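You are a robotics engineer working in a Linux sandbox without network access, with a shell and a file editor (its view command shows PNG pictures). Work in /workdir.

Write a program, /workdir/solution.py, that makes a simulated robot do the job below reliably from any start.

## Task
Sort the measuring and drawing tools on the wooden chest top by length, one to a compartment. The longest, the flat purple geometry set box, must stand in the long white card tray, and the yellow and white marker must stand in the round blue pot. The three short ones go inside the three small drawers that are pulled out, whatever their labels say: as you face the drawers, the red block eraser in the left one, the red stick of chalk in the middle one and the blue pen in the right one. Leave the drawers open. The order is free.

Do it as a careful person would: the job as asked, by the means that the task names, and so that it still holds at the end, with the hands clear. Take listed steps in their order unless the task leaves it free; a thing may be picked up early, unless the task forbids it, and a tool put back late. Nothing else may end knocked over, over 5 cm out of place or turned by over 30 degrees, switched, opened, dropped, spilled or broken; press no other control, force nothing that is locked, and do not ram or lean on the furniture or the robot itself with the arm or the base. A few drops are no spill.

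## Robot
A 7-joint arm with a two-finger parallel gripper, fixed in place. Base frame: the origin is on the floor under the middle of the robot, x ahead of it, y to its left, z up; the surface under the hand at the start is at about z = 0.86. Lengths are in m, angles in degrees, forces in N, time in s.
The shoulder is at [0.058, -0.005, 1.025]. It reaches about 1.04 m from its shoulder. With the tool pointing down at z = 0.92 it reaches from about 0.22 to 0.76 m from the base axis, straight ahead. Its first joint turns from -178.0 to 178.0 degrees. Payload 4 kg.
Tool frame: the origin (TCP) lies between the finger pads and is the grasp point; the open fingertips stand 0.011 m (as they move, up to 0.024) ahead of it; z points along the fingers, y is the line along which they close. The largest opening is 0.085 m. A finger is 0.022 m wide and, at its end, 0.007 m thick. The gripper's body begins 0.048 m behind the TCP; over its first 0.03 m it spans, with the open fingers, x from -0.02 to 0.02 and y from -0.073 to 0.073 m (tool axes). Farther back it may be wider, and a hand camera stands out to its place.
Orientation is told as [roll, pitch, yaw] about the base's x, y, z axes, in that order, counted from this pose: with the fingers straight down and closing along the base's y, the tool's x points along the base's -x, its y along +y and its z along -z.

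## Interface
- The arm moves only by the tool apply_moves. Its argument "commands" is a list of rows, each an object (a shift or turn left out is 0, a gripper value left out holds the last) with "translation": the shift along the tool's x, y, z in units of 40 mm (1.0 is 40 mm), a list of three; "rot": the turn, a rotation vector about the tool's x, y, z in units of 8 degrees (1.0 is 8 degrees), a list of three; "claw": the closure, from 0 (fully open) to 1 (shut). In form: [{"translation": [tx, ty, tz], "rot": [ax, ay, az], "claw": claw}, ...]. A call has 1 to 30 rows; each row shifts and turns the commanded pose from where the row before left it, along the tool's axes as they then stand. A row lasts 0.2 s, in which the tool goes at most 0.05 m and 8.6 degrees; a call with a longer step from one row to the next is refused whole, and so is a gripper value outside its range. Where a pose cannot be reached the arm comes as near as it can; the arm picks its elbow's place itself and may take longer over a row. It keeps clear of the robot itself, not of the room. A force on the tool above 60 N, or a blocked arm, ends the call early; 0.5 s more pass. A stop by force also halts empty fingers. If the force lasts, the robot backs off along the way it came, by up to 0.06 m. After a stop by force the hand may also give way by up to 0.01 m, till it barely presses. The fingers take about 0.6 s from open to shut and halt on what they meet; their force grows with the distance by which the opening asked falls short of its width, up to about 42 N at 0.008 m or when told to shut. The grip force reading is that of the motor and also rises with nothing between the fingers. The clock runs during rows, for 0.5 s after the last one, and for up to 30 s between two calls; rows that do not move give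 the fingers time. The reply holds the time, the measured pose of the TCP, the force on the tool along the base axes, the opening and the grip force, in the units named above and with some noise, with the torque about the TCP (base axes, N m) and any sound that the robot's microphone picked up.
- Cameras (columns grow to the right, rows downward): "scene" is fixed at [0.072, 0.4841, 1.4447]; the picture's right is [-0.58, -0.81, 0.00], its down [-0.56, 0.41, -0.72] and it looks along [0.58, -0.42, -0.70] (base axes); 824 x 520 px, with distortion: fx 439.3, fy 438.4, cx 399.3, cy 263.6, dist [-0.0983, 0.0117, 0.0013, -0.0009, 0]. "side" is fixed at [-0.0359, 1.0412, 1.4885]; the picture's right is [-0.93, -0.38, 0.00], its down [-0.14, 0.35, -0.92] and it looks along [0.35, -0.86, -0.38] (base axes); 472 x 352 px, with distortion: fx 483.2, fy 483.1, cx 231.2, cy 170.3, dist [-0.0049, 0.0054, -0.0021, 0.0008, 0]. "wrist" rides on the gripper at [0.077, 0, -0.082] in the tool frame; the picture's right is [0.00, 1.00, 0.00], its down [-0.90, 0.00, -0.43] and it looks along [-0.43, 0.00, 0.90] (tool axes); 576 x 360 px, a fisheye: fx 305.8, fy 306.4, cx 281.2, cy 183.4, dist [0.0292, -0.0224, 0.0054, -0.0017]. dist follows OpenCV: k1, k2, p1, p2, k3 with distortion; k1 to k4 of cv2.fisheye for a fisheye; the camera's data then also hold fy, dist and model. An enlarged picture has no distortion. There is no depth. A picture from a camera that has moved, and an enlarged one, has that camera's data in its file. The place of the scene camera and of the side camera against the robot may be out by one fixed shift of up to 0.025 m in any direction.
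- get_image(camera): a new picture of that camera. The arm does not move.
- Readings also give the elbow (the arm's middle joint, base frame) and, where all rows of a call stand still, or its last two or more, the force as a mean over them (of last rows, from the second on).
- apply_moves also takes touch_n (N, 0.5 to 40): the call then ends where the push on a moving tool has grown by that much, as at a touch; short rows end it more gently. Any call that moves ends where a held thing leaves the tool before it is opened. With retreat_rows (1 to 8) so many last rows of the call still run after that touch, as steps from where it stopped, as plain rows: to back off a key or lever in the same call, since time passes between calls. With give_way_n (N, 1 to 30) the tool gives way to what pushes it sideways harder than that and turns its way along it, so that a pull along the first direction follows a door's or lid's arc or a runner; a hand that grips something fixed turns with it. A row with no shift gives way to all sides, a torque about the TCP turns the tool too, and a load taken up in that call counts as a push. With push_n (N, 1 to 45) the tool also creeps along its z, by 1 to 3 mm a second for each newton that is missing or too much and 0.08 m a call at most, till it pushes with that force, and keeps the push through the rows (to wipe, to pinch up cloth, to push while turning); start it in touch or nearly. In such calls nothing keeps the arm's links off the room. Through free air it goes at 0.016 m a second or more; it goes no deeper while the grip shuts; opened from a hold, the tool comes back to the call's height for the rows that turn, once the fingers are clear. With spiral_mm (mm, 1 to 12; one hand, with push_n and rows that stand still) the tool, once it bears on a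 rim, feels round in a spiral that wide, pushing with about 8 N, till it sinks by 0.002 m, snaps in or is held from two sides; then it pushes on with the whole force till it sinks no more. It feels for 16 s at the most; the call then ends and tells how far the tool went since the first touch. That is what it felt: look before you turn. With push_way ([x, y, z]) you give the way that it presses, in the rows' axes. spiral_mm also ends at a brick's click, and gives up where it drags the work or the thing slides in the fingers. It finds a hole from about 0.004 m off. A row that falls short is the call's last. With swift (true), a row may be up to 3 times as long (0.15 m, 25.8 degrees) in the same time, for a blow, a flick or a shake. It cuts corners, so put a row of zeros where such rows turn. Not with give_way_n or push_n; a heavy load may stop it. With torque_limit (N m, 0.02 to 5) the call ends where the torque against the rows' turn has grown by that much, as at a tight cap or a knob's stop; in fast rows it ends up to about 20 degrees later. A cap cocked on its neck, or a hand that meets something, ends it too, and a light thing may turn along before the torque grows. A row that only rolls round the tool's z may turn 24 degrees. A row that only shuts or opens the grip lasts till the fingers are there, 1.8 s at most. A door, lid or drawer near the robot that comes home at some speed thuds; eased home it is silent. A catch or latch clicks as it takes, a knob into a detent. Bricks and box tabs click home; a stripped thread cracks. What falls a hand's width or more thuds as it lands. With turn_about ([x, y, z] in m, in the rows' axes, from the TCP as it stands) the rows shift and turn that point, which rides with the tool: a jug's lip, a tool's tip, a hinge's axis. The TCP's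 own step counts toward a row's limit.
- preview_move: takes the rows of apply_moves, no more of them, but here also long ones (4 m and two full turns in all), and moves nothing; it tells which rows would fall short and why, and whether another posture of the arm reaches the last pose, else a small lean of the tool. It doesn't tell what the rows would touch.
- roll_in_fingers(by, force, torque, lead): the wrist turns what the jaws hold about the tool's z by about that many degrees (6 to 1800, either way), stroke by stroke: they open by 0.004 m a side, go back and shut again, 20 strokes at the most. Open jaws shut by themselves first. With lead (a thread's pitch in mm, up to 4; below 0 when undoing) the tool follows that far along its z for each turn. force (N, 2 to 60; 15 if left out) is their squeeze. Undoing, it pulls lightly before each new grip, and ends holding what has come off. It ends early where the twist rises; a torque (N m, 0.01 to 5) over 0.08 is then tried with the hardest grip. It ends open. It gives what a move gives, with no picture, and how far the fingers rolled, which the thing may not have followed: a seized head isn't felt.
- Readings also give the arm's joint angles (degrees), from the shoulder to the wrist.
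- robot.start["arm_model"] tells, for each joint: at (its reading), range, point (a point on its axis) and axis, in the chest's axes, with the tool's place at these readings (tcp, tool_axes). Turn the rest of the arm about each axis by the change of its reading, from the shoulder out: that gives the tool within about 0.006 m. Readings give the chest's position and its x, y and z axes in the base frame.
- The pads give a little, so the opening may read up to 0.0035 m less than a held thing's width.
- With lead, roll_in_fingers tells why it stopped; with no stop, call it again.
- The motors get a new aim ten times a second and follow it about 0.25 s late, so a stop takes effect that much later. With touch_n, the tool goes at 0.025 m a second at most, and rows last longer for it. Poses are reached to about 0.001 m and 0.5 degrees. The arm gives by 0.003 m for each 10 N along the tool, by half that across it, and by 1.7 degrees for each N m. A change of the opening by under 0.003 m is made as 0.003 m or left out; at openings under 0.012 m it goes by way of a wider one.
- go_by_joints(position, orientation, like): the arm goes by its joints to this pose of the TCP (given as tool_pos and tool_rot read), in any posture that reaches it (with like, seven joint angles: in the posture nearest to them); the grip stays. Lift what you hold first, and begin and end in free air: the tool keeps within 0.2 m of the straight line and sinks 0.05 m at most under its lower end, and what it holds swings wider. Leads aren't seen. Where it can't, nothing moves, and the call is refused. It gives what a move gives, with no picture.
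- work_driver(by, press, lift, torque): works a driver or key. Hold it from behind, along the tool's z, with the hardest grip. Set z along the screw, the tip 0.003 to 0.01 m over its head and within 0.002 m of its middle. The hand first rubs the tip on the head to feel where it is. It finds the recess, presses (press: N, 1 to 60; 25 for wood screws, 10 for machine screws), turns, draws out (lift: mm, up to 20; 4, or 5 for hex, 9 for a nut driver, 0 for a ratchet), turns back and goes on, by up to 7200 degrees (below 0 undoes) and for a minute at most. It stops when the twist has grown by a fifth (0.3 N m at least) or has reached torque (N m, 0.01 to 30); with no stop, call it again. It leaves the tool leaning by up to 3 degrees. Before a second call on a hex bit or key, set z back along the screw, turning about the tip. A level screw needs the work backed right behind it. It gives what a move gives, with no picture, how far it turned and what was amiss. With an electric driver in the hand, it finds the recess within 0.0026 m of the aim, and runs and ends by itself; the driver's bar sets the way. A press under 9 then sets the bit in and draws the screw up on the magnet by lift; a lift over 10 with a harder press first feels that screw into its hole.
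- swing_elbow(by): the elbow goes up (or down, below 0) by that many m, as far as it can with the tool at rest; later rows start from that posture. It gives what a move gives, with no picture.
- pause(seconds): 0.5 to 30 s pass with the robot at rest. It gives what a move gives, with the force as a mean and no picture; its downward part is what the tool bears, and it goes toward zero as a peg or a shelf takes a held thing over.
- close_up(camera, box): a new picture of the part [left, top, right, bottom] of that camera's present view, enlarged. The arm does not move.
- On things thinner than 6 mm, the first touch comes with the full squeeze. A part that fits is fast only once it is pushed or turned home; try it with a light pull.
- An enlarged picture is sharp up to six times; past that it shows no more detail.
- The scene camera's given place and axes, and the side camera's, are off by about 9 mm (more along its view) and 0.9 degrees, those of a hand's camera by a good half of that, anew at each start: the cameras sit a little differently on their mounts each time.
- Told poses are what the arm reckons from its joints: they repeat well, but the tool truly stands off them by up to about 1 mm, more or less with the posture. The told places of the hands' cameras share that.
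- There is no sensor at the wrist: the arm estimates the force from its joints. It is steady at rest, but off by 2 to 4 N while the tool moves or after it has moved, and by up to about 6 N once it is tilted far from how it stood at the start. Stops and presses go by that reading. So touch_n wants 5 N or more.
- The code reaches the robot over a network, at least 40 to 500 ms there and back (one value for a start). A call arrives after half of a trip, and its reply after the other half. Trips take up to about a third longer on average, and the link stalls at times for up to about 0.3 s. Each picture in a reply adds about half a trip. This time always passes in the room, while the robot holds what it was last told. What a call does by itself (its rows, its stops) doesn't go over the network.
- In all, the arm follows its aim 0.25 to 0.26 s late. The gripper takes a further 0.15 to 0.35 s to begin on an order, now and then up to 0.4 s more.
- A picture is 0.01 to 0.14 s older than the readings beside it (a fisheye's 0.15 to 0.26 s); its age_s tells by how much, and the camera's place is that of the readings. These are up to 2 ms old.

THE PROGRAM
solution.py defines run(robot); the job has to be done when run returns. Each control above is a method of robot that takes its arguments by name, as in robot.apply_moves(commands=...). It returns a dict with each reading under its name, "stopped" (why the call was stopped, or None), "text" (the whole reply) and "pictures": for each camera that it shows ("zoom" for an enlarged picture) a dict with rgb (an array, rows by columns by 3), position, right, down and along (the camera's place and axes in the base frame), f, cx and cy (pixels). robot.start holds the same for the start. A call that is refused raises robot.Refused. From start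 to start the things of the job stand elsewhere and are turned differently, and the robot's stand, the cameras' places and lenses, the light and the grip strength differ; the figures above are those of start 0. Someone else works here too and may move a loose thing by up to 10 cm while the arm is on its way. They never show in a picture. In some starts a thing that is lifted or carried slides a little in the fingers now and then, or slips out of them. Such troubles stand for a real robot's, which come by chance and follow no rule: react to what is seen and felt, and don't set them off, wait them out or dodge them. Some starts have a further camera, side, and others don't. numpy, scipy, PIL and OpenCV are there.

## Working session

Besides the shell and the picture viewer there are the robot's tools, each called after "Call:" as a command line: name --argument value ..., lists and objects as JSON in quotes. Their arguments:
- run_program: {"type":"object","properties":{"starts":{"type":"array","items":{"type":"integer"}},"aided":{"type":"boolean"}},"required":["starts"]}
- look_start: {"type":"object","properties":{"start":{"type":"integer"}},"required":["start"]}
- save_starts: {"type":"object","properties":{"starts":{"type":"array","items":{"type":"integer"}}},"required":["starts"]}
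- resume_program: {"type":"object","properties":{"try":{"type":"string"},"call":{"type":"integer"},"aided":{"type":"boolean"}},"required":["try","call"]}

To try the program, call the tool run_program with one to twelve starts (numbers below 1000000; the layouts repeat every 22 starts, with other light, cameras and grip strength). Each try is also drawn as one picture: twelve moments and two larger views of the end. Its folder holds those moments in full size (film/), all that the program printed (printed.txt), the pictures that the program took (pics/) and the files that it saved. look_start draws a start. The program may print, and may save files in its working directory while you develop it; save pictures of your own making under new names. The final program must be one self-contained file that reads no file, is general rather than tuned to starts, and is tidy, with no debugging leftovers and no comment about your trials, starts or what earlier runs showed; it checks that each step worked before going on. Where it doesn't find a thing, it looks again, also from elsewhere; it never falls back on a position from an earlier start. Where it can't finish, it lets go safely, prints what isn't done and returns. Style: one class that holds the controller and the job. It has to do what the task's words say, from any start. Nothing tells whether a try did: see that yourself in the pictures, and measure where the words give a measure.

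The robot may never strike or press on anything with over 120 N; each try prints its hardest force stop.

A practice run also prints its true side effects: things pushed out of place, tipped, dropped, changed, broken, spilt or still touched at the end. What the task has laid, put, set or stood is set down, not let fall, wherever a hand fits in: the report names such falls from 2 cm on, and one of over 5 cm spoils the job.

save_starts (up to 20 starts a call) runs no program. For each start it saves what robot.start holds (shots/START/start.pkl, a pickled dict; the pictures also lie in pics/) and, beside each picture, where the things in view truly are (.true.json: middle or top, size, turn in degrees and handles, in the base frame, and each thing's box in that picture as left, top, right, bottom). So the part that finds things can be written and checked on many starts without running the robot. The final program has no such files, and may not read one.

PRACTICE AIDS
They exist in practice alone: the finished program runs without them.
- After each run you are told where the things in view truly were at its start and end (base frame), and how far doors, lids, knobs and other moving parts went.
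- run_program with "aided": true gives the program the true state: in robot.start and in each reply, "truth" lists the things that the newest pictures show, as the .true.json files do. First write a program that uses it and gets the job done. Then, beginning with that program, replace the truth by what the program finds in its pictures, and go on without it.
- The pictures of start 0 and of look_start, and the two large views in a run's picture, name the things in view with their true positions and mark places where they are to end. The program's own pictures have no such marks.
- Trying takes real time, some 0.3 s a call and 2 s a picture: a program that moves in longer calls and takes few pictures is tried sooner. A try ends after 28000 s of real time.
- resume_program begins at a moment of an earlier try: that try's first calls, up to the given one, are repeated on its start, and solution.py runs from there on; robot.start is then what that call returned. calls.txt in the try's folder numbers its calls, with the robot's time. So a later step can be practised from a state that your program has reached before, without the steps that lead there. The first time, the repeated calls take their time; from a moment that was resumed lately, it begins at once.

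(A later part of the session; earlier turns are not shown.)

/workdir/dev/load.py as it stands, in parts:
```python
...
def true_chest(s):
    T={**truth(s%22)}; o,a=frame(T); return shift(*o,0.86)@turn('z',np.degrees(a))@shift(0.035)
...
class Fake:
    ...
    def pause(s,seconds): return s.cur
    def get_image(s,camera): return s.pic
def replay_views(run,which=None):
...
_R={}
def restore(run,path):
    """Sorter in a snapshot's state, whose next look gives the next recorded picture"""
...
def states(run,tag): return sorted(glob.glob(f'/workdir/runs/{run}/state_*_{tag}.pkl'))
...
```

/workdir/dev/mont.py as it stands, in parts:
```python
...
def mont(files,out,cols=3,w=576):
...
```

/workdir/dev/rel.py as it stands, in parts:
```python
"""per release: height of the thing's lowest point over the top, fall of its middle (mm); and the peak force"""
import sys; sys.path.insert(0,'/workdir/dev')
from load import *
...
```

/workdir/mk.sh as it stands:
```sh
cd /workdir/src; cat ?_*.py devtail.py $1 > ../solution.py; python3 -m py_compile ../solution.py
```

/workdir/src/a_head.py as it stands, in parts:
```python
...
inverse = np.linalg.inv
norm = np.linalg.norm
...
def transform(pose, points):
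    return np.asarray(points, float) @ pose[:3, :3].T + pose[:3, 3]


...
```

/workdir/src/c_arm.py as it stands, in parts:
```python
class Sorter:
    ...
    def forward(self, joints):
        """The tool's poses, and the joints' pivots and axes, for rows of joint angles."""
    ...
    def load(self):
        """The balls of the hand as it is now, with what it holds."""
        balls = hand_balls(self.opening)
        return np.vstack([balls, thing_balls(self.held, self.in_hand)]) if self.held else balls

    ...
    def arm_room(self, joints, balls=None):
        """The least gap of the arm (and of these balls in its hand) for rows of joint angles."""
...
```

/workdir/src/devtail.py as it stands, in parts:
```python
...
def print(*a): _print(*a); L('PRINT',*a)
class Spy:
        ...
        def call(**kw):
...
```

```bash
cd /workdir && sh mk.sh && echo ok
```

```text
ok
```

Call:
run_program --starts '[118,113]' --aided true

```text
start 118: the program ran to its end; ended at 579 s after 223 calls; force stops 0; side effects: none; picture: runs/026_start118/film.png
truly, at the start (base frame, m): geometry set middle [0.622, -0.014, 0.872], turned 45.0 degrees; display tray middle [0.781, 0.089, 0.895], turned -68.0 degrees; red chalk middle [0.464, 0.209, 0.865], turned 23.0 degrees; red pompom drawer top [0.544, 0.427, 0.871], turned -45.0 degrees; red eraser middle [0.426, 0.3, 0.865], turned -42.0 degrees; marker middle [0.136, 0.476, 0.866], turned -144.0 degrees; blue pen pot middle [0.222, 0.562, 0.91], turned -126.0 degrees; blue pen middle [0.385, 0.193, 0.864], turned 72.0 degrees; red chalk drawer top [0.632, 0.339, 0.871], turned -45.0 degrees; green thread reel middle [0.141, 0.636, 0.878], turned -45.0 degrees; red eraser drawer middle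 [0.439, 0.5, 0.888], slid to 0.12 (shut 0.0, open 0.12); pink peg drawer middle [0.436, 0.673, 1.188], slid to 0.0 (shut 0.0, open 0.12); yellow peg drawer middle [0.436, 0.673, 1.113], slid to 0.0 (shut 0.0, open 0.12); pink eraser drawer middle [0.524, 0.585, 1.188], slid to 0.0 (shut 0.0, open 0.12); yellow eraser drawer middle [0.524, 0.585, 1.113], slid to 0.0 (shut 0.0, open 0.12); white peg drawer middle [0.436, 0.673, 1.263], slid to 0.0 (shut 0.0, open 0.12)
truly, at the end (base frame, m): geometry set middle [0.783, 0.086, 0.964], turned -32.0 degrees; display tray middle [0.781, 0.089, 0.895], turned -68.0 degrees; red chalk middle [0.524, 0.403, 0.876], turned 135.0 degrees; red pompom drawer top [0.544, 0.428, 0.871], turned -45.0 degrees; red eraser middle [0.429, 0.489, 0.877], turned -45.0 degrees; red eraser drawer top [0.455, 0.516, 0.871], turned -45.0 degrees; marker middle [0.227, 0.581, 0.938], turned -7.0 degrees; blue pen pot middle [0.222, 0.56, 0.91], turned -126.0 degrees; blue pen middle [0.619, 0.339, 0.876], turned -21.0 degrees; red chalk drawer top [0.632, 0.339, 0.871], turned -45.0 degrees; pink eraser drawer middle [0.524, 0.585, 1.188], slid to 0.0 (shut 0.0, open 0.12); white eraser drawer middle [0.524, 0.585, 1.263], slid to 0.0 (shut 0.0, open 0.12); pink pompom drawer middle [0.613, 0.496, 1.188], slid to 0.0 (shut 0.0, open 0.12); yellow eraser drawer middle [0.524, 0.585, 1.113], slid to 0.0 (shut 0.0, open 0.12); white pompom drawer middle [0.613, 0.496, 1.263], slid to 0.0 (shut 0.0, open 0.12); yellow pompom drawer middle [0.613, 0.496, 1.113], slid to 0.0 (shut 0.0, open 0.12)
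truly, parts that move: red eraser drawer slides from 0 (shut) to 120 (open) mm: 120 at the start, 120 to 120 on the way, 120 at the end; pink peg drawer slides from 0 (shut) to 120 (open) mm: 0 at the start, 0 to 0 on the way, 0 at the end; yellow peg drawer slides from 0 (shut) to 120 (open) mm: 0 at the start, 0 to 0 on the way, 0 at the end; pink eraser drawer slides from 0 (shut) to 120 (open) mm: 0 at the start, 0 to 0 on the way, 0 at the end; yellow eraser drawer slides from 0 (shut) to 120 (open) mm: 0 at the start, 0 to 0 on the way, 0 at the end; white peg drawer slides from 0 (shut) to 120 (open) mm: 0 at the start, 0 to 0 on the way, 0 at the end; red pompom drawer slides from 0 (shut) to 120 (open) mm: 120 at the start, 119.6 to 120 on the way, 119.6 at the end; yellow pompom drawer slides from 0 (shut) to 120 (open) mm: 0 at the start, 0 to 0 on the way, 0 at the end

start 113: the program ran to its end; ended at 511 s after 223 calls; force stops 0; side effects: none; picture: runs/026_start113/film.png
truly, at the start (base frame, m): geometry set middle [0.587, -0.049, 0.872], turned 45.0 degrees; display tray middle [0.698, 0.082, 0.895], turned 156.0 degrees; red chalk middle [0.464, 0.178, 0.865], turned 143.0 degrees; red pompom drawer top [0.508, 0.392, 0.871], turned -45.0 degrees; red eraser middle [0.437, 0.27, 0.865], turned 97.0 degrees; red eraser drawer top [0.42, 0.48, 0.871], turned -45.0 degrees; marker middle [0.29, 0.331, 0.866], turned -134.0 degrees; blue pen pot middle [0.189, 0.505, 0.91], turned 54.0 degrees; blue pen middle [0.382, 0.141, 0.864], turned 53.0 degrees; red chalk drawer top [0.597, 0.304, 0.871], turned -45.0 degrees; red pompom drawer middle [0.493, 0.376, 0.888], slid to 0.12 (shut 0.0, open 0.12); red eraser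 drawer middle [0.404, 0.465, 0.888], slid to 0.12 (shut 0.0, open 0.12); pink pompom drawer middle [0.577, 0.461, 1.188], slid to 0.0 (shut 0.0, open 0.12); yellow pompom drawer middle [0.577, 0.461, 1.113], slid to 0.0 (shut 0.0, open 0.12); pink eraser drawer middle [0.489, 0.549, 1.188], slid to 0.0 (shut 0.0, open 0.12); yellow eraser drawer middle [0.489, 0.549, 1.113], slid to 0.0 (shut 0.0, open 0.12)
truly, at the end (base frame, m): geometry set middle [0.7, 0.081, 0.964], turned -24.0 degrees; display tray middle [0.698, 0.082, 0.895], turned 156.0 degrees; red chalk middle [0.487, 0.372, 0.876], turned 135.0 degrees; red pompom drawer top [0.508, 0.392, 0.871], turned -45.0 degrees; red eraser middle [0.394, 0.455, 0.877], turned 135.0 degrees; red eraser drawer top [0.42, 0.48, 0.871], turned -45.0 degrees; marker middle [0.179, 0.523, 0.938], turned 29.0 degrees; blue pen pot middle [0.189, 0.505, 0.91], turned 54.0 degrees; blue pen middle [0.606, 0.295, 0.876], turned 111.0 degrees; red chalk drawer top [0.597, 0.304, 0.871], turned -45.0 degrees; pink eraser drawer middle [0.489, 0.549, 1.188], slid to 0.0 (shut 0.0, open 0.12); white eraser drawer middle [0.489, 0.549, 1.263], slid to 0.0 (shut 0.0, open 0.12); pink pompom drawer middle [0.577, 0.461, 1.188], slid to 0.0 (shut 0.0, open 0.12); yellow eraser drawer middle [0.489, 0.549, 1.113], slid to 0.0 (shut 0.0, open 0.12); white pompom drawer middle [0.577, 0.461, 1.263], slid to 0.0 (shut 0.0, open 0.12); yellow pompom drawer middle [0.577, 0.461, 1.113], slid to 0.0 (shut 0.0, open 0.12)
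truly, parts that move: red pompom drawer slides from 0 (shut) to 120 (open) mm: 120 at the start, 120 to 120 on the way, 120 at the end; red eraser drawer slides from 0 (shut) to 120 (open) mm: 120 at the start, 119.9 to 120 on the way, 119.9 at the end; pink pompom drawer slides from 0 (shut) to 120 (open) mm: 0 at the start, 0 to 0 on the way, 0 at the end; yellow pompom drawer slides from 0 (shut) to 120 (open) mm: 0 at the start, 0 to 0 on the way, 0 at the end; pink eraser drawer slides from 0 (shut) to 120 (open) mm: 0 at the start, 0 to 0 on the way, 0 at the end; yellow eraser drawer slides from 0 (shut) to 120 (open) mm: 0 at the start, 0 to 0 on the way, 0 at the end; white pompom drawer slides from 0 (shut) to 120 (open) mm: 0 at the start, 0 to 0 on the way, 0 at the end; pink chalk drawer slides from 0 (shut) to 120 (open) mm: 0 at the start, 0 to 0 on the way, 0 at the end
```

```bash
cd /workdir && ls runs/025_start118/pics | head -6; cat runs/025_start118/pics/$(ls runs/025_start118/pics | grep json | sed -n 10p); echo; awk '{printf "%s:%d%s ", $1,$2,substr($4,1,2)}' runs/025_start118/calls.txt | cut -c600-4000; cat dev/common.py | head -30; cat dev/mont.py
```

```text
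000_scene.json
000_scene.png
000_side.json
000_side.png
000_wrist.json
000_wrist.png
{"position": [0.5872, 0.1483, 1.239], "right": [0.0879, -0.9962, 0.0001], "down": [-0.9962, -0.0879, 0.0015], "along": [-0.0015, -0.0002, -1.0], "f": 305.8, "cx": 281.2, "cy": 183.4, "fy": 306.4, "dist": [0.0292, -0.0224, 0.0054, -0.0017], "model": "fisheye", "age_s": 0.229}
5pa 74:185ge 75:188ap 76:191ap 77:192ap 78:196ap 79:198ap 80:201ap 81:203ap 82:209go 83:212go 84:216go 85:219go 86:220pa 87:220ge 88:227go 89:230go 90:233go 91:237go 92:238pa 93:239ge 94:245go 95:247ap 96:248pa 97:248ge 98:253ap 99:255ap 100:256ap 101:257pa 102:258ge 103:262ap 104:264ap 105:274go 106:275pa 107:276ge 108:291go 109:293pa 110:293ge 111:306go 112:308pa 113:308ge 114:320go 115:324go 116:327go 117:333go 118:334pa 119:334ge 120:345ap 121:376ap 122:385ap 123:395go 124:396pa 125:397ge 126:428ap 127:439ap 128:470go 129:475go 130:478go 131:483go 132:484pa 133:485ge 134:489go 135:490pa 136:491ge 137:494go 138:496pa 139:496ge 140:499go 141:501pa 142:501ge 143:503go 144:505pa 145:505ge 146:508go 147:509pa 148:509ge 149:520go 150:521ap 151:523pa 152:523ge 153:527ap 154:530ap 155:531pa 156:531ge 157:535ap 158:537ap 159:540ap 160:542ap 161:553go 162:554pa 163:554ge 164:564go 165:565pa 166:565ge 167:572go 168:574go 169:577go 170:579go 171:580ap 172:582pa 173:582ge 174:586ap 175:588pa 176:588ge 177:591ap 178:593ap 179:606go 180:608go 181:610go 182:613go 183:615go 184:617pa 185:617ge 186:621ap 187:626ap 188:627pa 189:627ge 190:629ap 191:631ap 192:633ap 193:637go 194:639pa 195:639ge 196:646go 197:647pa 198:648ge 199:654go 200:657go 201:660go 202:662go 203:664pa 204:664ge 205:667go 206:669pa 207:669ge 208:673go 209:674pa 210:674ge 211:677go 212:678pa 213:679ge 214:682go 215:683pa 216:684ge 217:689go 218:691go 219:694go 220:697go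 221:698pa 222:698ge 223:701go 224:703pa 225:703ge 226:707go 227:708pa 228:708ge 229:711go 230:713pa 231:713ge 232:716go 233:717pa 234:718ge 235:725go 236:727ap 237:728pa 238:729ge 239:733ap 240:735ap 241:736ap 242:738pa 243:738ge 244:740ap 245:744ap 246:750go 247:752pa 248:752ge 249:755ap 250:759ap 251:761ap 252:767ap 253:768ap 254:771ap 255:773ap 256:778go 257:779pa 258:780ge 259:788go 260:790pa 261:790ge 262:794go 263:795pa 264:795ge 265:799go 266:800pa 267:800ge 268:804go 269:806pa 270:806ge 271:809go 272:810pa 273:810ge 274:814go 275:815pa 276:815ge 277:829go 278:830ap 279:832pa 280:832ge 281:834ap 282:842go 283:843pa 284:843ge 285:853go 286:859go 287:860pa 288:861ge 289:868go 290:872go 291:873ap 292:880go 293:884go 294:887go 295:890go 296:891pa 297:892ge 298:905go 299:906pa 300:907ge 301:920go 302:921ap 303:922pa 304:923ge 305:927ap 306:929ap 307:930ap 308:932pa 309:932ge 310:934ap 311:937ap 312:944go 313:946go 314:950go 315:953go 316:954pa 317:955ge 318:960ap 319:965ap 320:967ap 321:969ap 322:971ap 323:973go 324:974pa 325:975ge 326:984go 327:985pa 328:986ge 329:989go 330:990pa 331:991ge 332:994go 333:995pa 334:996ge 335:999go 336:1000pa 337:1000ge 338:1003go 339:1004pa 340:1005ge 341:1008go 342:1009pa 343:1009ge 344:1013go 345:1014pa 346:1014ge 
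import json,pickle,glob,numpy as np
def truth(s):
    T={}
    for f in sorted(glob.glob(f'/workdir/shots/{s}/pics/*.true.json')):
        for t in json.load(open(f))['things']:
            T.setdefault(t['name'],t)
    return T
def start(s): return pickle.load(open(f'/workdir/shots/{s}/start.pkl','rb'))
def frame(T):
    d=T['red pompom drawer']; a=np.radians(d['yaw']+90)
    return np.array(d['top'][:2]),a
def tochest(T,p):
    o,a=frame(T); q=np.array(p[:2])-o
    return np.array([q@[np.cos(a),np.sin(a)],q@[-np.sin(a),np.cos(a)]])
import sys,cv2,numpy as np,os
def mont(files,out,cols=3,w=576):
    ims=[]
    for f in files:
        im=cv2.imread(f) if isinstance(f,str) else f
        im=cv2.resize(im,(w,int(im.shape[0]*w/im.shape[1])),interpolation=cv2.INTER_AREA)
        if isinstance(f,str): cv2.putText(im,os.path.basename(f)[:-4],(5,18),0,0.55,(0,255,255),1)
        ims.append(im)
    rows=[]
    for i in range(0,len(ims),cols):
        r=ims[i:i+cols]; h=max(x.shape[0] for x in r)
        r=[np.pad(x,((0,h-x.shape[0]),(0,0),(0,0))) for x in r]+[np.zeros((h,w,3),np.uint8)]*(cols-len(r))
        rows.append(np.hstack(r))
    cv2.imwrite(out,np.vstack(rows))
if __name__=='__main__':
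    mont(sys.argv[3:],'/workdir/viz/m.jpg',int(sys.argv[1]),int(sys.argv[2]))
```

```bash
cd /workdir && cat > dev/pics.py <<'E'
"""pictures of a plain run by call number: pics.py RUN COLS WIDTH call..."""
import sys,json,glob; sys.path.insert(0,'/workdir/dev')
from load import *
from mont import mont
def pic_files(run):
    calls=[int(l.split()[0]) for l in open(f'/workdir/runs/{run}/calls.txt') if 'get_image' in l]
    fs=[f for f in sorted(glob.glob(f'/workdir/runs/{run}/pics/*_wrist.png'))][1:]
    return dict(zip(calls,fs))
if __name__=='__main__':
    run=sys.argv[1]; F=pic_files(run); ims=[]; C=true_chest(int(run.split('start')[1]))
    print(len(F),max(F))
    for n in map(int,sys.argv[4:]):
        j=json.load(open(F[n][:-3]+'json')); print(n,transform(inverse(C),j['position']).round(3),(np.array(j['along'])@C[:3,:3]).round(2))
        im=cv2.imread(F[n]); cv2.putText(im,str(n),(5,32),0,1,(0,255,255),2); ims.append(im)
    mont(ims,'/workdir/viz/m.jpg',int(sys.argv[2]),int(sys.argv[3]))
E
python3 dev/pics.py 025_start118 4 400 97 102 107 110 113 119 125 133 280 284 288 297; ls runs/025_start118/pics | tail -3; grep -c get_image runs/025_start118/calls.txt
```

```text
77 346
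97 [-0.234 -0.206  0.123] [-0.38  0.75 -0.54]
102 [-0.255 -0.168  0.055] [-0.39  0.75 -0.54]
107 [-0.379 -0.18   0.286] [ 0.23  0.41 -0.88]
110 [-0.33   0.098  0.287] [ 0.08 -0.46 -0.88]
113 [-0.333  0.241  0.325] [ 0.15  0.27 -0.95]
119 [-0.555  0.326  0.367] [ 0.62  0.   -0.79]
125 [-0.524  0.323  0.305] [ 0.62  0.   -0.79]
133 [-0.241 -0.227  0.295] [-0.16 -0.44 -0.88]
280 [-0.284  0.222  0.21 ] [-0.    0.46 -0.89]
284 [-0.333  0.254  0.32 ] [ 0.16  0.27 -0.95]
288 [-0.517  0.339  0.315] [ 0.61  0.   -0.79]
297 [-0.338  0.239  0.31 ] [ 0.15  0.27 -0.95]
395_wrist.png
398_wrist.json
398_wrist.png
77
```

View /workdir/viz/m.jpg

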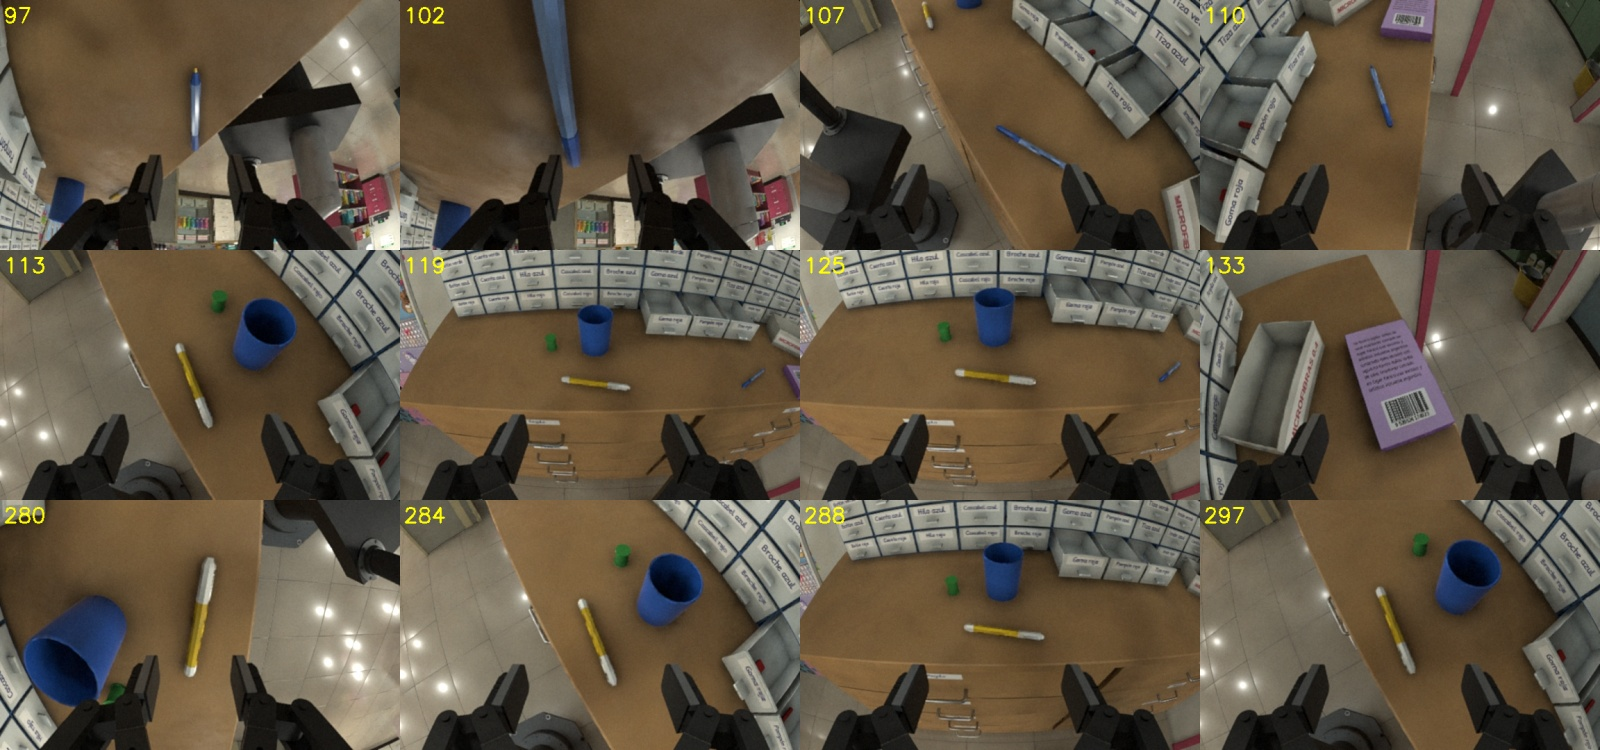

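```bash
cd /workdir && cat > solution.py <<'E'
import pickle
def run(robot):
    s=robot.start; pickle.dump(s,open('s.pkl','wb'))
    print({k:s.get(k) for k in ('tool_pos','tool_rot','joint angles','elbow','ft_force','stopped')})
E
cat runs/025_start118/pics/000_scene.json | cut -c1-200; grep -h "locate" runs/026_start118/log.txt | head -8
```

```text
{"position": [0.4208, -0.6284, 1.608], "right": [0.7211, -0.6929, 0.0], "down": [-0.4224, -0.4396, -0.7927], "along": [0.5492, 0.5716, -0.6096], "f": 380.7, "cx": 399.3, "cy": 263.6, "fy": 379.9, "dis
@ locate geometry set 5 True [-290. -368.   12.] rise 0 err [ 1.  -0.9  0.5] 
@ locate tray 5 True [-105. -409.   35.] rise 0 err [ 1.5 -1.2 -0. ] 
@ locate pot 5 True [-165.  324.   50.] rise 0 err [-0.5  0.3 -0. ] 
@ locate thread reel 5 True [-169.  433.   18.] rise 0 err [ 0.1  1.  -0. ] 
@ locate marker 5 True [-286.  323.    6.] rise 0 err [ 0.2  0.  -0. ] 
@ locate pen 5 True [-311.  -51.    4.] rise 0 err [-1.7  1.2  0.5] 
@ locate chalk 5 True [-243.  -99.    5.] rise 0 err [ 1.3 -0.5 -0. ] 
@ locate eraser 5 True [-206.   -7.    5.] rise 0 err [0.4 0.4 0.5] 
```

Call:
resume_program --try "025_start118" --call 290

```text
start 118: the program ran to its end; ended at 867 s after 0 calls; force stops 1, the hardest at 67 N; side effects: none; picture: runs/027_start118/film.png
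truly, at the start (base frame, m): geometry set middle [0.622, -0.014, 0.872], turned 45.0 degrees; display tray middle [0.781, 0.089, 0.895], turned -68.0 degrees; red chalk middle [0.464, 0.209, 0.865], turned 23.0 degrees; red pompom drawer top [0.544, 0.427, 0.871], turned -45.0 degrees; red eraser middle [0.426, 0.3, 0.865], turned -42.0 degrees; marker middle [0.136, 0.476, 0.866], turned -144.0 degrees; blue pen pot middle [0.222, 0.562, 0.91], turned -126.0 degrees; blue pen middle [0.385, 0.193, 0.864], turned 72.0 degrees; red chalk drawer top [0.632, 0.339, 0.871], turned -45.0 degrees; green thread reel middle [0.141, 0.636, 0.878], turned -45.0 degrees; red eraser drawer middle [0.439, 0.5, 0.888], slid to 0.12 (shut 0.0, open 0.12); pink peg drawer middle [0.436, 0.673, 1.188], slid to 0.0 (shut 0.0, open 0.12); yellow peg drawer middle [0.436, 0.673, 1.113], slid to 0.0 (shut 0.0, open 0.12); pink eraser drawer middle [0.524, 0.585, 1.188], slid to 0.0 (shut 0.0, open 0.12); yellow eraser drawer middle [0.524, 0.585, 1.113], slid to 0.0 (shut 0.0, open 0.12); white peg drawer middle [0.436, 0.673, 1.263], slid to 0.0 (shut 0.0, open 0.12)
truly, at the end (base frame, m): geometry set middle [0.783, 0.087, 0.964], turned -32.0 degrees; display tray middle [0.781, 0.089, 0.895], turned -68.0 degrees; red chalk middle [0.524, 0.405, 0.876], turned 135.0 degrees; red pompom drawer top [0.544, 0.427, 0.871], turned -45.0 degrees; red eraser middle [0.428, 0.49, 0.877], turned -45.0 degrees; marker middle [0.136, 0.476, 0.866], turned -144.0 degrees; blue pen pot middle [0.222, 0.562, 0.91], turned -126.0 degrees; blue pen middle [0.639, 0.329, 0.876], turned 111.0 degrees; red chalk drawer top [0.632, 0.339, 0.871], turned -45.0 degrees; red pompom drawer middle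 [0.528, 0.412, 0.888], slid to 0.1199 (shut 0.0, open 0.12); red eraser drawer middle [0.44, 0.5, 0.888], slid to 0.1199 (shut 0.0, open 0.12); red chalk drawer middle [0.617, 0.323, 0.888], slid to 0.1197 (shut 0.0, open 0.12)
truly, parts that move: red eraser drawer slides from 0 (shut) to 120 (open) mm: 120 at the start, 119.9 to 120 on the way, 119.9 at the end; pink peg drawer slides from 0 (shut) to 120 (open) mm: 0 at the start, 0 to 0 on the way, 0 at the end; yellow peg drawer slides from 0 (shut) to 120 (open) mm: 0 at the start, 0 to 0 on the way, 0 at the end; pink eraser drawer slides from 0 (shut) to 120 (open) mm: 0 at the start, 0 to 0 on the way, 0 at the end; yellow eraser drawer slides from 0 (shut) to 120 (open) mm: 0 at the start, 0 to 0 on the way, 0 at the end; white peg drawer slides from 0 (shut) to 120 (open) mm: 0 at the start, 0 to 0 on the way, 0 at the end; red pompom drawer slides from 0 (shut) to 120 (open) mm: 120 at the start, 119.9 to 120 on the way, 119.9 at the end; yellow pompom drawer slides from 0 (shut) to 120 (open) mm: 0 at the start, 0 to 0 on the way, 0 at the end
{'tool_pos': [0.2846, 0.1798, 0.8577], 'tool_rot': [14.6, -7.6, 79.0], 'joint angles': [13.4, 21.4, -12.1, 126.1, -15.5, 41.5, -112.7], 'elbow': [0.2099, 0.0299, 1.417], 'ft_force': [-1.0, -2.5, 1.3], 'stopped': 'the force on the tool passed its limit at 67 N (the readings are from after the stop); the commanded pose is now the measured one'}
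```

Call:
resume_program --try "025_start118" --call 289

```text
start 118: the program ran to its end; ended at 862 s after 0 calls; force stops 0; side effects: none; picture: runs/028_start118/film.png
truly, at the start (base frame, m): geometry set middle [0.622, -0.014, 0.872], turned 45.0 degrees; display tray middle [0.781, 0.089, 0.895], turned -68.0 degrees; red chalk middle [0.464, 0.209, 0.865], turned 23.0 degrees; red pompom drawer top [0.544, 0.427, 0.871], turned -45.0 degrees; red eraser middle [0.426, 0.3, 0.865], turned -42.0 degrees; marker middle [0.136, 0.476, 0.866], turned -144.0 degrees; blue pen pot middle [0.222, 0.562, 0.91], turned -126.0 degrees; blue pen middle [0.385, 0.193, 0.864], turned 72.0 degrees; red chalk drawer top [0.632, 0.339, 0.871], turned -45.0 degrees; green thread reel middle [0.141, 0.636, 0.878], turned -45.0 degrees; red eraser drawer middle [0.439, 0.5, 0.888], slid to 0.12 (shut 0.0, open 0.12); pink peg drawer middle [0.436, 0.673, 1.188], slid to 0.0 (shut 0.0, open 0.12); yellow peg drawer middle [0.436, 0.673, 1.113], slid to 0.0 (shut 0.0, open 0.12); pink eraser drawer middle [0.524, 0.585, 1.188], slid to 0.0 (shut 0.0, open 0.12); yellow eraser drawer middle [0.524, 0.585, 1.113], slid to 0.0 (shut 0.0, open 0.12); white peg drawer middle [0.436, 0.673, 1.263], slid to 0.0 (shut 0.0, open 0.12)
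truly, at the end (base frame, m): geometry set middle [0.783, 0.087, 0.964], turned -32.0 degrees; display tray middle [0.781, 0.089, 0.895], turned -68.0 degrees; red chalk middle [0.524, 0.405, 0.876], turned 135.0 degrees; red pompom drawer top [0.544, 0.427, 0.871], turned -45.0 degrees; red eraser middle [0.428, 0.49, 0.877], turned -45.0 degrees; marker middle [0.136, 0.476, 0.866], turned -144.0 degrees; blue pen pot middle [0.222, 0.562, 0.91], turned -126.0 degrees; blue pen middle [0.639, 0.329, 0.876], turned 111.0 degrees; red chalk drawer top [0.632, 0.339, 0.871], turned -45.0 degrees
truly, parts that move: red eraser drawer slides from 0 (shut) to 120 (open) mm: 120 at the start, 119.9 to 120 on the way, 119.9 at the end; pink peg drawer slides from 0 (shut) to 120 (open) mm: 0 at the start, 0 to 0 on the way, 0 at the end; yellow peg drawer slides from 0 (shut) to 120 (open) mm: 0 at the start, 0 to 0 on the way, 0 at the end; pink eraser drawer slides from 0 (shut) to 120 (open) mm: 0 at the start, 0 to 0 on the way, 0 at the end; yellow eraser drawer slides from 0 (shut) to 120 (open) mm: 0 at the start, 0 to 0 on the way, 0 at the end; white peg drawer slides from 0 (shut) to 120 (open) mm: 0 at the start, 0 to 0 on the way, 0 at the end; red pompom drawer slides from 0 (shut) to 120 (open) mm: 120 at the start, 119.9 to 120 on the way, 119.9 at the end; yellow pompom drawer slides from 0 (shut) to 120 (open) mm: 0 at the start, 0 to 0 on the way, 0 at the end
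{'tool_pos': [0.0091, -0.3244, 0.8452], 'tool_rot': [6.9, 15.8, -3.0], 'joint angles': [-58.2, 30.1, 37.2, 119.9, -2.9, 42.7, -89.0], 'elbow': [0.1669, -0.1861, 1.387], 'ft_force': [-1.9, 0.0, 0.8], 'stopped': None}
```

```bash
cd /workdir && cat dev/flown.py dev/kin.py; ls runs | tail -30 | tr '\n' ' '; ls runs/027_start118/ runs/027_start118/film; cat runs/027_start118/calls.txt | tail -3; python3 -c "
import pickle; s=pickle.load(open('runs/027_start118/s.pkl','rb')); print(s['text'][:900])"
```

```text
"""the path (x/z in cm, chest frame) of the held thing as it was really carried"""
import sys; sys.path.insert(0,'/workdir/dev')
from load import *
import load
for run in sys.argv[2:]:
    run=os.path.basename(run)
    for f in states(run,'put'):
        if pickle.load(open(f,'rb'))['held']!=globals()[sys.argv[1]]: continue
        S=restore(run,f); n0=int(os.path.basename(f).split('_')[1]); route=[S.joints]; t0=None
        for n,name,kw,r in load._R[run][n0:]:
            if n==n0: t0=r['t']; continue
            if name!='go_by_joints': break
            if 't' in r: route.append(np.array(r['joint angles'])); t=r['t']
        J=np.vstack([np.linspace(a,b,3,endpoint=False) for a,b in zip(route,route[1:])]+[route[-1:]]); P=inverse(S.chest)@S.forward(J)[0]@S.in_hand
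        print(run[9:],(route[-1]-route[0]).round().astype(int),' '.join('%d/%d'%(-p[0,3]*100,p[2,3]*100) for p in P),'%.0fs'%(t-t0))
"""kinematic dry run of the whole job with perfect perception: kin.py jitter starts..."""
import sys,time; sys.path.insert(0,'/workdir/dev')
import load
from load import *
class K(Sorter):
    def setj(s,j): s.joints=j.copy(); s.tool=s.forward(j[None])[0][0]
    def send(s,rows,**k):
        p=s.tool
        for r in rows:
            if 'claw' in r: s.opening=(1-r['claw'])*MAX_OPENING
            else: p=nudged(p,np.r_[np.array(r['translation'])*ROW_SHIFT,np.array(r['rot'])*ROW_TURN]); s.setj(s.solve(s.joints[None],p,5)[0][0])
    def feel(s,pose,**k): s.glide(shift(z=0.014)@pose); return True
    def grips(s,name): s.opening=grip_width(name,s.in_hand); return True
    def swing(s,goal,pose=None):
        J=np.linspace(s.joints,goal,8); P=inverse(s.chest)@s.forward(J)[0]; s.top=max(s.top,P[:,2,3].max()); s.way+=np.abs(goal-s.joints).max()
        if s.held in HOLDER_OF: s.path.setdefault(s.held,[]).extend((P@s.in_hand)[:,:3,3])
        s.setj(goal); s.aim=s.tool
    def look(s): return 1
    def box_slide(s,v): return 0
    def confirm(s,name): return s.things[name]
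    def locate(s,name,views):
        if len(views)>=2: s.unsure.discard(name)
        return len(views)>=2
    def let_go(s):
        n=s.held; super().let_go(); p=s.things[n]
        if abs(p[2,0])<0.5 and n!=BOX: s.things[n]=shift(p[0,3],p[1,3],0.86+SIZE[n][2]/2)@turn('z',heading(p[:3,0]))
    def lay_aside(s): MSG.append('aside '+s.held); return super().lay_aside()
    def find_chest(s): return s.survey()
def setup(s,jit=0,cls=K):
    S=cls(Fake(start(s%40))); S.chest=true_chest(s%40); T={**truth(s%40%22),**truth(s%40)}; S.top=S.way=0; S.path={}; rng=np.random.default_rng(s)
    for m,k in NAMES.items():
        if k in T: S.things[m]=shift(*T[k]['centre'])@turn('z',T[k]['yaw']+(0 if m==TRAY else -90)); S.things[m][2,3]=0.86+SIZE[m][2]/2
    for m in (TOOLS if jit else ()):
        for _ in range(30):
            a=rng.uniform(0,6.3); p=shift(jit*np.cos(a),jit*np.sin(a))@S.things.get(m,np.eye(4)); c=(inverse(S.chest)@p)[:3,3]
            if S.hand_room([S.things.get(m,p),p],thing_balls(m,np.eye(4)),(m,))>0.005 and c[0]>FRONT_EDGE+0.02: S.things[m]=p; break
    return S
if __name__=='__main__':
  for s in map(int,sys.argv[2:]):
    MSG=[]; load.print=lambda m: MSG.append(m.replace('Skipping a look: there is no clear way to look there.','L').replace('Trying again: ','').replace('there is no clear ','no '))
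    S=setup(s,float(sys.argv[1])); t=time.time(); load.ATTEMPTS=4; load.ROUNDS=1
    if not {*TOOLS,POT,TRAY}<=set(S.things): print(s,'incomplete'); continue
    S.do_job(); o=''
    for n,P in S.path.items(): P=np.array(P); o+=' %s risk%.0f z%.0f'%(n[:3],100*np.maximum(0,FRONT_EDGE+0.05+0.6*P[:,2]-P[:,0]).mean(),100*P[:,2].max())
    print(s,'%.0fs top%.2f way%.0f'%(time.time()-t,S.top,S.way),o,' '.join(f'{m}x{MSG.count(m)}' for m in dict.fromkeys(MSG)),flush=True)
023_start74 023_start75 023_start76 023_start77 024_start100 024_start101 024_start102 024_start103 024_start104 024_start105 024_start106 024_start107 024_start108 024_start109 024_start110 025_start111 025_start112 025_start113 025_start114 025_start115 025_start116 025_start117 025_start118 025_start119 025_start120 025_start121 026_start113 026_start118 027_start118 028_start118 runs/027_start118/:
calls.txt
film
film.png
printed.txt
s.pkl
solution.py

runs/027_start118/film:
00_0s.png
01_25s.png
02_55s.png
03_99s.png
04_126s.png
05_184s.png
06_247s.png
07_328s.png
08_428s.png
09_553s.png
10_726s.png
11_867s.png
288 856.9 s get_image
289 862.0 s go_by_joints
290 866.8 s go_by_joints
t: 866.8
tool_pos: [0.2846, 0.1798, 0.8577]
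tool_rot: [14.6, -7.6, 79.0]
ft_force: [-1.0, -2.5, 1.3]
ft_torque: [-0.28, 0.17, -0.23]
gripper_width: 0.0851
gripper_force: 0.1
joint angles: [13.4, 21.4, -12.1, 126.1, -15.5, 41.5, -112.7]
elbow: [0.2099, 0.0299, 1.417]
chest position: [0.0, -0.0, 1.0249]
chest axes: [[1.0, 0.0003, 0.0], [-0.0003, 1.0, 0.0001], [0.0, -0.0001, 1.0]]
stops so far: 1, the hardest at 67 N
stopped: the force on the tool passed its limit at 67 N (the readings are from after the stop); the commanded pose is now the measured one
```

Call:
resume_program --try "025_start118" --call 287

```text
start 118: the program ran to its end; ended at 857 s after 0 calls; force stops 0; side effects: none; picture: runs/029_start118/film.png
truly, at the start (base frame, m): geometry set middle [0.622, -0.014, 0.872], turned 45.0 degrees; display tray middle [0.781, 0.089, 0.895], turned -68.0 degrees; red chalk middle [0.464, 0.209, 0.865], turned 23.0 degrees; red pompom drawer top [0.544, 0.427, 0.871], turned -45.0 degrees; red eraser middle [0.426, 0.3, 0.865], turned -42.0 degrees; marker middle [0.136, 0.476, 0.866], turned -144.0 degrees; blue pen pot middle [0.222, 0.562, 0.91], turned -126.0 degrees; blue pen middle [0.385, 0.193, 0.864], turned 72.0 degrees; red chalk drawer top [0.632, 0.339, 0.871], turned -45.0 degrees; green thread reel middle [0.141, 0.636, 0.878], turned -45.0 degrees; red eraser drawer middle [0.439, 0.5, 0.888], slid to 0.12 (shut 0.0, open 0.12); pink peg drawer middle [0.436, 0.673, 1.188], slid to 0.0 (shut 0.0, open 0.12); yellow peg drawer middle [0.436, 0.673, 1.113], slid to 0.0 (shut 0.0, open 0.12); pink eraser drawer middle [0.524, 0.585, 1.188], slid to 0.0 (shut 0.0, open 0.12); yellow eraser drawer middle [0.524, 0.585, 1.113], slid to 0.0 (shut 0.0,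 open 0.12); white peg drawer middle [0.436, 0.673, 1.263], slid to 0.0 (shut 0.0, open 0.12)
truly, at the end (base frame, m): geometry set middle [0.783, 0.087, 0.964], turned -32.0 degrees; display tray middle [0.781, 0.089, 0.895], turned -68.0 degrees; red chalk middle [0.524, 0.405, 0.876], turned 135.0 degrees; red pompom drawer top [0.544, 0.427, 0.871], turned -45.0 degrees; red eraser middle [0.428, 0.49, 0.877], turned -45.0 degrees; marker middle [0.136, 0.476, 0.866], turned -144.0 degrees; blue pen pot middle [0.222, 0.562, 0.91], turned -126.0 degrees; blue pen middle [0.639, 0.329, 0.876], turned 111.0 degrees; red chalk drawer top [0.632, 0.339, 0.871], turned -45.0 degrees; green thread reel middle [0.141, 0.636, 0.878], turned -45.0 degrees
truly, parts that move: red eraser drawer slides from 0 (shut) to 120 (open) mm: 120 at the start, 119.9 to 120 on the way, 119.9 at the end; pink peg drawer slides from 0 (shut) to 120 (open) mm: 0 at the start, 0 to 0 on the way, 0 at the end; yellow peg drawer slides from 0 (shut) to 120 (open) mm: 0 at the start, 0 to 0 on the way, 0 at the end; pink eraser drawer slides from 0 (shut) to 120 (open) mm: 0 at the start, 0 to 0 on the way, 0 at the end; yellow eraser drawer slides from 0 (shut) to 120 (open) mm: 0 at the start, 0 to 0 on the way, 0 at the end; white peg drawer slides from 0 (shut) to 120 (open) mm: 0 at the start, 0 to 0 on the way, 0 at the end; red pompom drawer slides from 0 (shut) to 120 (open) mm: 120 at the start, 119.9 to 120 on the way, 119.9 at the end; yellow pompom drawer slides from 0 (shut) to 120 (open) mm: 0 at the start, 0 to 0 on the way, 0 at the end
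{'tool_pos': [-0.0094, 0.3536, 1.0703], 'tool_rot': [-0.3, 63.4, -135.1], 'joint angles': [-150.3, 42.7, 95.9, 125.5, 27.3, 41.3, -93.4], 'elbow': [-0.198, -0.1329, 1.3299], 'ft_force': [1.5, 1.2, 1.0], 'stopped': None}
```

```bash
cd /workdir && cat runs/017*/log.txt runs/023*/log.txt runs/026*/log.txt | grep -o " dl[0-9]*" | sort -t l -k2 -n | uniq -c | tr '\n' ' ' | sed 's/  */ /g'; echo; grep -H " dl[0-9][0-9]\|REFUSED" runs/017*/log.txt runs/023*/log.txt runs/026*/log.txt | cut -c6-190 | head -20
```

```text
 281 dl0 551 dl1 307 dl2 188 dl3 89 dl4 50 dl5 22 dl6 12 dl7 10 dl8 3 dl9 4 dl10 1 dl12 1 dl13 2 dl14 1 dl19 1 dl31 1 dl34 1 dl104 1 dl114 1 dl118 
017_start40/log.txt:# 168 go t403  [-259.8  234.   139.6] w4.8 0.0 F [0 0 0] [ 51  30 -51  90  36  85   3] dl118 the held thing left the tool; the commanded p 
017_start40/log.txt:# 189 go_by_joints REFUSED it found no way there; nothing moved
017_start40/log.txt:# 190 go t461  [-180.2  244.1  133.5] w5.5 0.0 F [0 1 0] [ 65  16  20 114 -62  47 -38] dl31 the held thing left the tool; the commanded p {'heard': 'thud'}
017_start40/log.txt:# 260 go_by_joints REFUSED it found no way there; nothing moved
017_start42/log.txt:# 221 go_by_joints REFUSED it found no way there; nothing moved
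017_start42/log.txt:# 223 go_by_joints REFUSED it found no way there; nothing moved
017_start49/log.txt:# 105 go t218  [-237.4  -37.7  119.1] w2.1 0.0 F [-1 -1  2] [ -29   24  -59  108   -4   51 -105] dl34 the held thing left the tool; the commanded p {'heard': 'thud'}
017_start49/log.txt:# 226 go_by_joints REFUSED it found no way there; nothing moved
017_start49/log.txt:# 227 go_by_joints REFUSED it found no way there; nothing moved
017_start51/log.txt:# 197 go_by_joints REFUSED it found no way there; nothing moved
017_start51/log.txt:# 222 go_by_joints REFUSED it found no way there; nothing moved
017_start56/log.txt:# 2 go t8  [-208.7 -197.8  292.6] w85.1 0.0 F [ 0 -1  0] [ 25   1  12 101 -31  47 122] dl19  
017_start56/log.txt:# 3 go t10  [-181.9 -219.6  288.1] w85.1 0.0 F [ 0 -1 -2] [ 26  -1  10 114 -56  21 101] dl12  
017_start56/log.txt:# 48 go t107  [-231.1   73.   114.4] w5.5 0.0 F [-1 -1 -1] [ 37  35 -41  82  30  82  30] dl104 the held thing left the tool; the commanded p 
017_start56/log.txt:# 56 go t127 cpu3 [-215.3    6.8  210.4] w85.1 0.1 F [ 0 -2 -1] [ 10  -1 -19 125 -68  29 120] dl10  
017_start56/log.txt:# 238 go_by_joints REFUSED it found no way there; nothing moved
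017_start56/log.txt:# 240 go t573  [-221.7 -307.7  321.7] w24.9 10.2 F [ 0 -2 -2] [   7    0  -18  115   82   22 -129] dl10  
017_start57/log.txt:# 4 go t13  [-154.3 -241.8  271.8] w85.1 0.0 F [-1 -1 -3] [-42   0 -76 126 -66 -23  54] dl14  
017_start61/log.txt:# 238 go_by_joints REFUSED it found no way there; nothing moved
023_start66/log.txt:# 164 go t407  [-120.1  -63.9  214.4] w85.1 0.0 F [0 0 0] [-33   3 -38 112  40  45 -68] dl10  
```

```bash
cd /workdir && cat > dev/legs.py <<'E'
"""room of the legs as flown, against the planned ones"""
import sys; sys.path.insert(0,'/workdir/dev')
from load import *
import load
A=[];J=[]
for run in sys.argv[1:]:
    run=os.path.basename(run); F=sorted(states(run,'*'),key=lambda f:int(os.path.basename(f).split('_')[1])); S=restore(run,F[0]); R=load._R[run]; prev=None; like=None; k=0
    for n,name,kw,r in R:
        while k<len(F) and int(os.path.basename(F[k]).split('_')[1])<n: S.__dict__.update(pickle.load(open(F[k],'rb'))); k+=1
        if 't' not in r: continue
        j=np.array(r['joint angles'])
        if name=='go_by_joints' and not r['stopped']:
            S.opening=min(r['gripper_width'],0.085)
            if r['gripper_force']<3: S.held=None
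            l=np.array(kw['like']); a=np.linspace(prev,j,40); b=np.linspace(prev if like is None else like,l,40)
            Pa=S.forward(a)[0][:,:3,3]; Pb=S.forward(b)[0][:,:3,3]
            A.append((S.arm_room(a,S.load()).min(),S.arm_room(b,S.load()).min(),S.arm_room(a[[0,-1]],S.load()).min(),norm(Pa-Pb,axis=1).max(),np.abs(j-prev).max(),Pa[:,2].min()-0.86,int(run.split('start')[1]),n)); like=l
        elif name=='apply_moves': like=None
        prev=j; J.append(j)
A=np.array(A); J=np.array(J); np.set_printoptions(precision=3)
print(len(A)); print(np.percentile(J,[0,0.5,2,98,99.5,100],axis=0).round())
print('dev',np.percentile(A[:,3],[50,90,99,100])); print('len',np.percentile(A[:,4],[50,90,99,100])); print('low',np.percentile(A[:,5],[0,1,5]))
print('flown planned ends dev len low'); B=A[A[:,0]<A[:,2]-0.003]; print(B[np.argsort(B[:,0])[:10]])
E
python3 dev/legs.py runs/017* runs/023* runs/026*
python3 - <<'E'
import sys; sys.path.insert(0,'/workdir/dev')
from load import *
S=restore('026_start118',states('026_start118','pick')[0])
a=np.array([-58.2, 30.1, 37.2, 119.9, -2.9, 42.7, -89.0]); b=np.array([13.4, 21.4, -12.1, 126.1, -15.5, 41.5, -112.7]); S.opening=0.085
J=a+(b-a)*np.linspace(0,1.6,17)[:,None]; print(S.arm_room(J,S.load()).round(3)); print(transform(inverse(S.chest),S.forward(J)[0][:,:3,3])[[0,5,10,15]].round(3))
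E
```

```text
1522
[[-122.  -34. -121.   20. -160. -113. -158.]
 [-104.  -17. -119.   40. -155. -102. -154.]
 [ -69.   -9. -113.   45. -152.  -93. -149.]
 [  73.   69.   45.  128.  109.   97.  150.]
 [  86.   70.   83.  133.  128.  108.  154.]
 [ 126.   77.  109.  141.  152.  112.  158.]]
dev [0.001 0.003 0.009 0.02 ]
len [ 42.9   144.01  247.243 304.8  ]
low [0.011 0.012 0.093]
flown planned ends dev len low
[[  0.008   0.01    0.013   0.002  98.5     0.156 113.     82.   ]
 [  0.008   0.009   0.013   0.001  99.      0.156  70.    111.   ]
 [  0.018   0.018   0.066   0.005 159.9     0.012  51.    186.   ]
 [  0.018   0.017   0.037   0.002  89.6     0.233  42.     13.   ]
 [  0.018   0.018   0.034   0.005 212.      0.132  51.     55.   ]
 [  0.019   0.024   0.044   0.005 107.5     0.248  51.     13.   ]
 [  0.019   0.02    0.025   0.002 194.8     0.156  77.     85.   ]
 [  0.019   0.019   0.026   0.001 194.3     0.152  51.     85.   ]
 [  0.019   0.02    0.026   0.002 188.6     0.154  41.    113.   ]
 [  0.019   0.019   0.04    0.001  15.4     0.173  68.    167.   ]]
[ 0.135  0.133  0.131  0.128  0.125  0.121  0.117  0.098  0.052  0.017  0.001 -0.003  0.01   0.038  0.011 -0.029 -0.046]
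[[-0.942 -0.152 -0.015]
 [-0.604 -0.244 -0.028]
 [-0.391  0.009 -0.002]
 [-0.532  0.294  0.04 ]]
```

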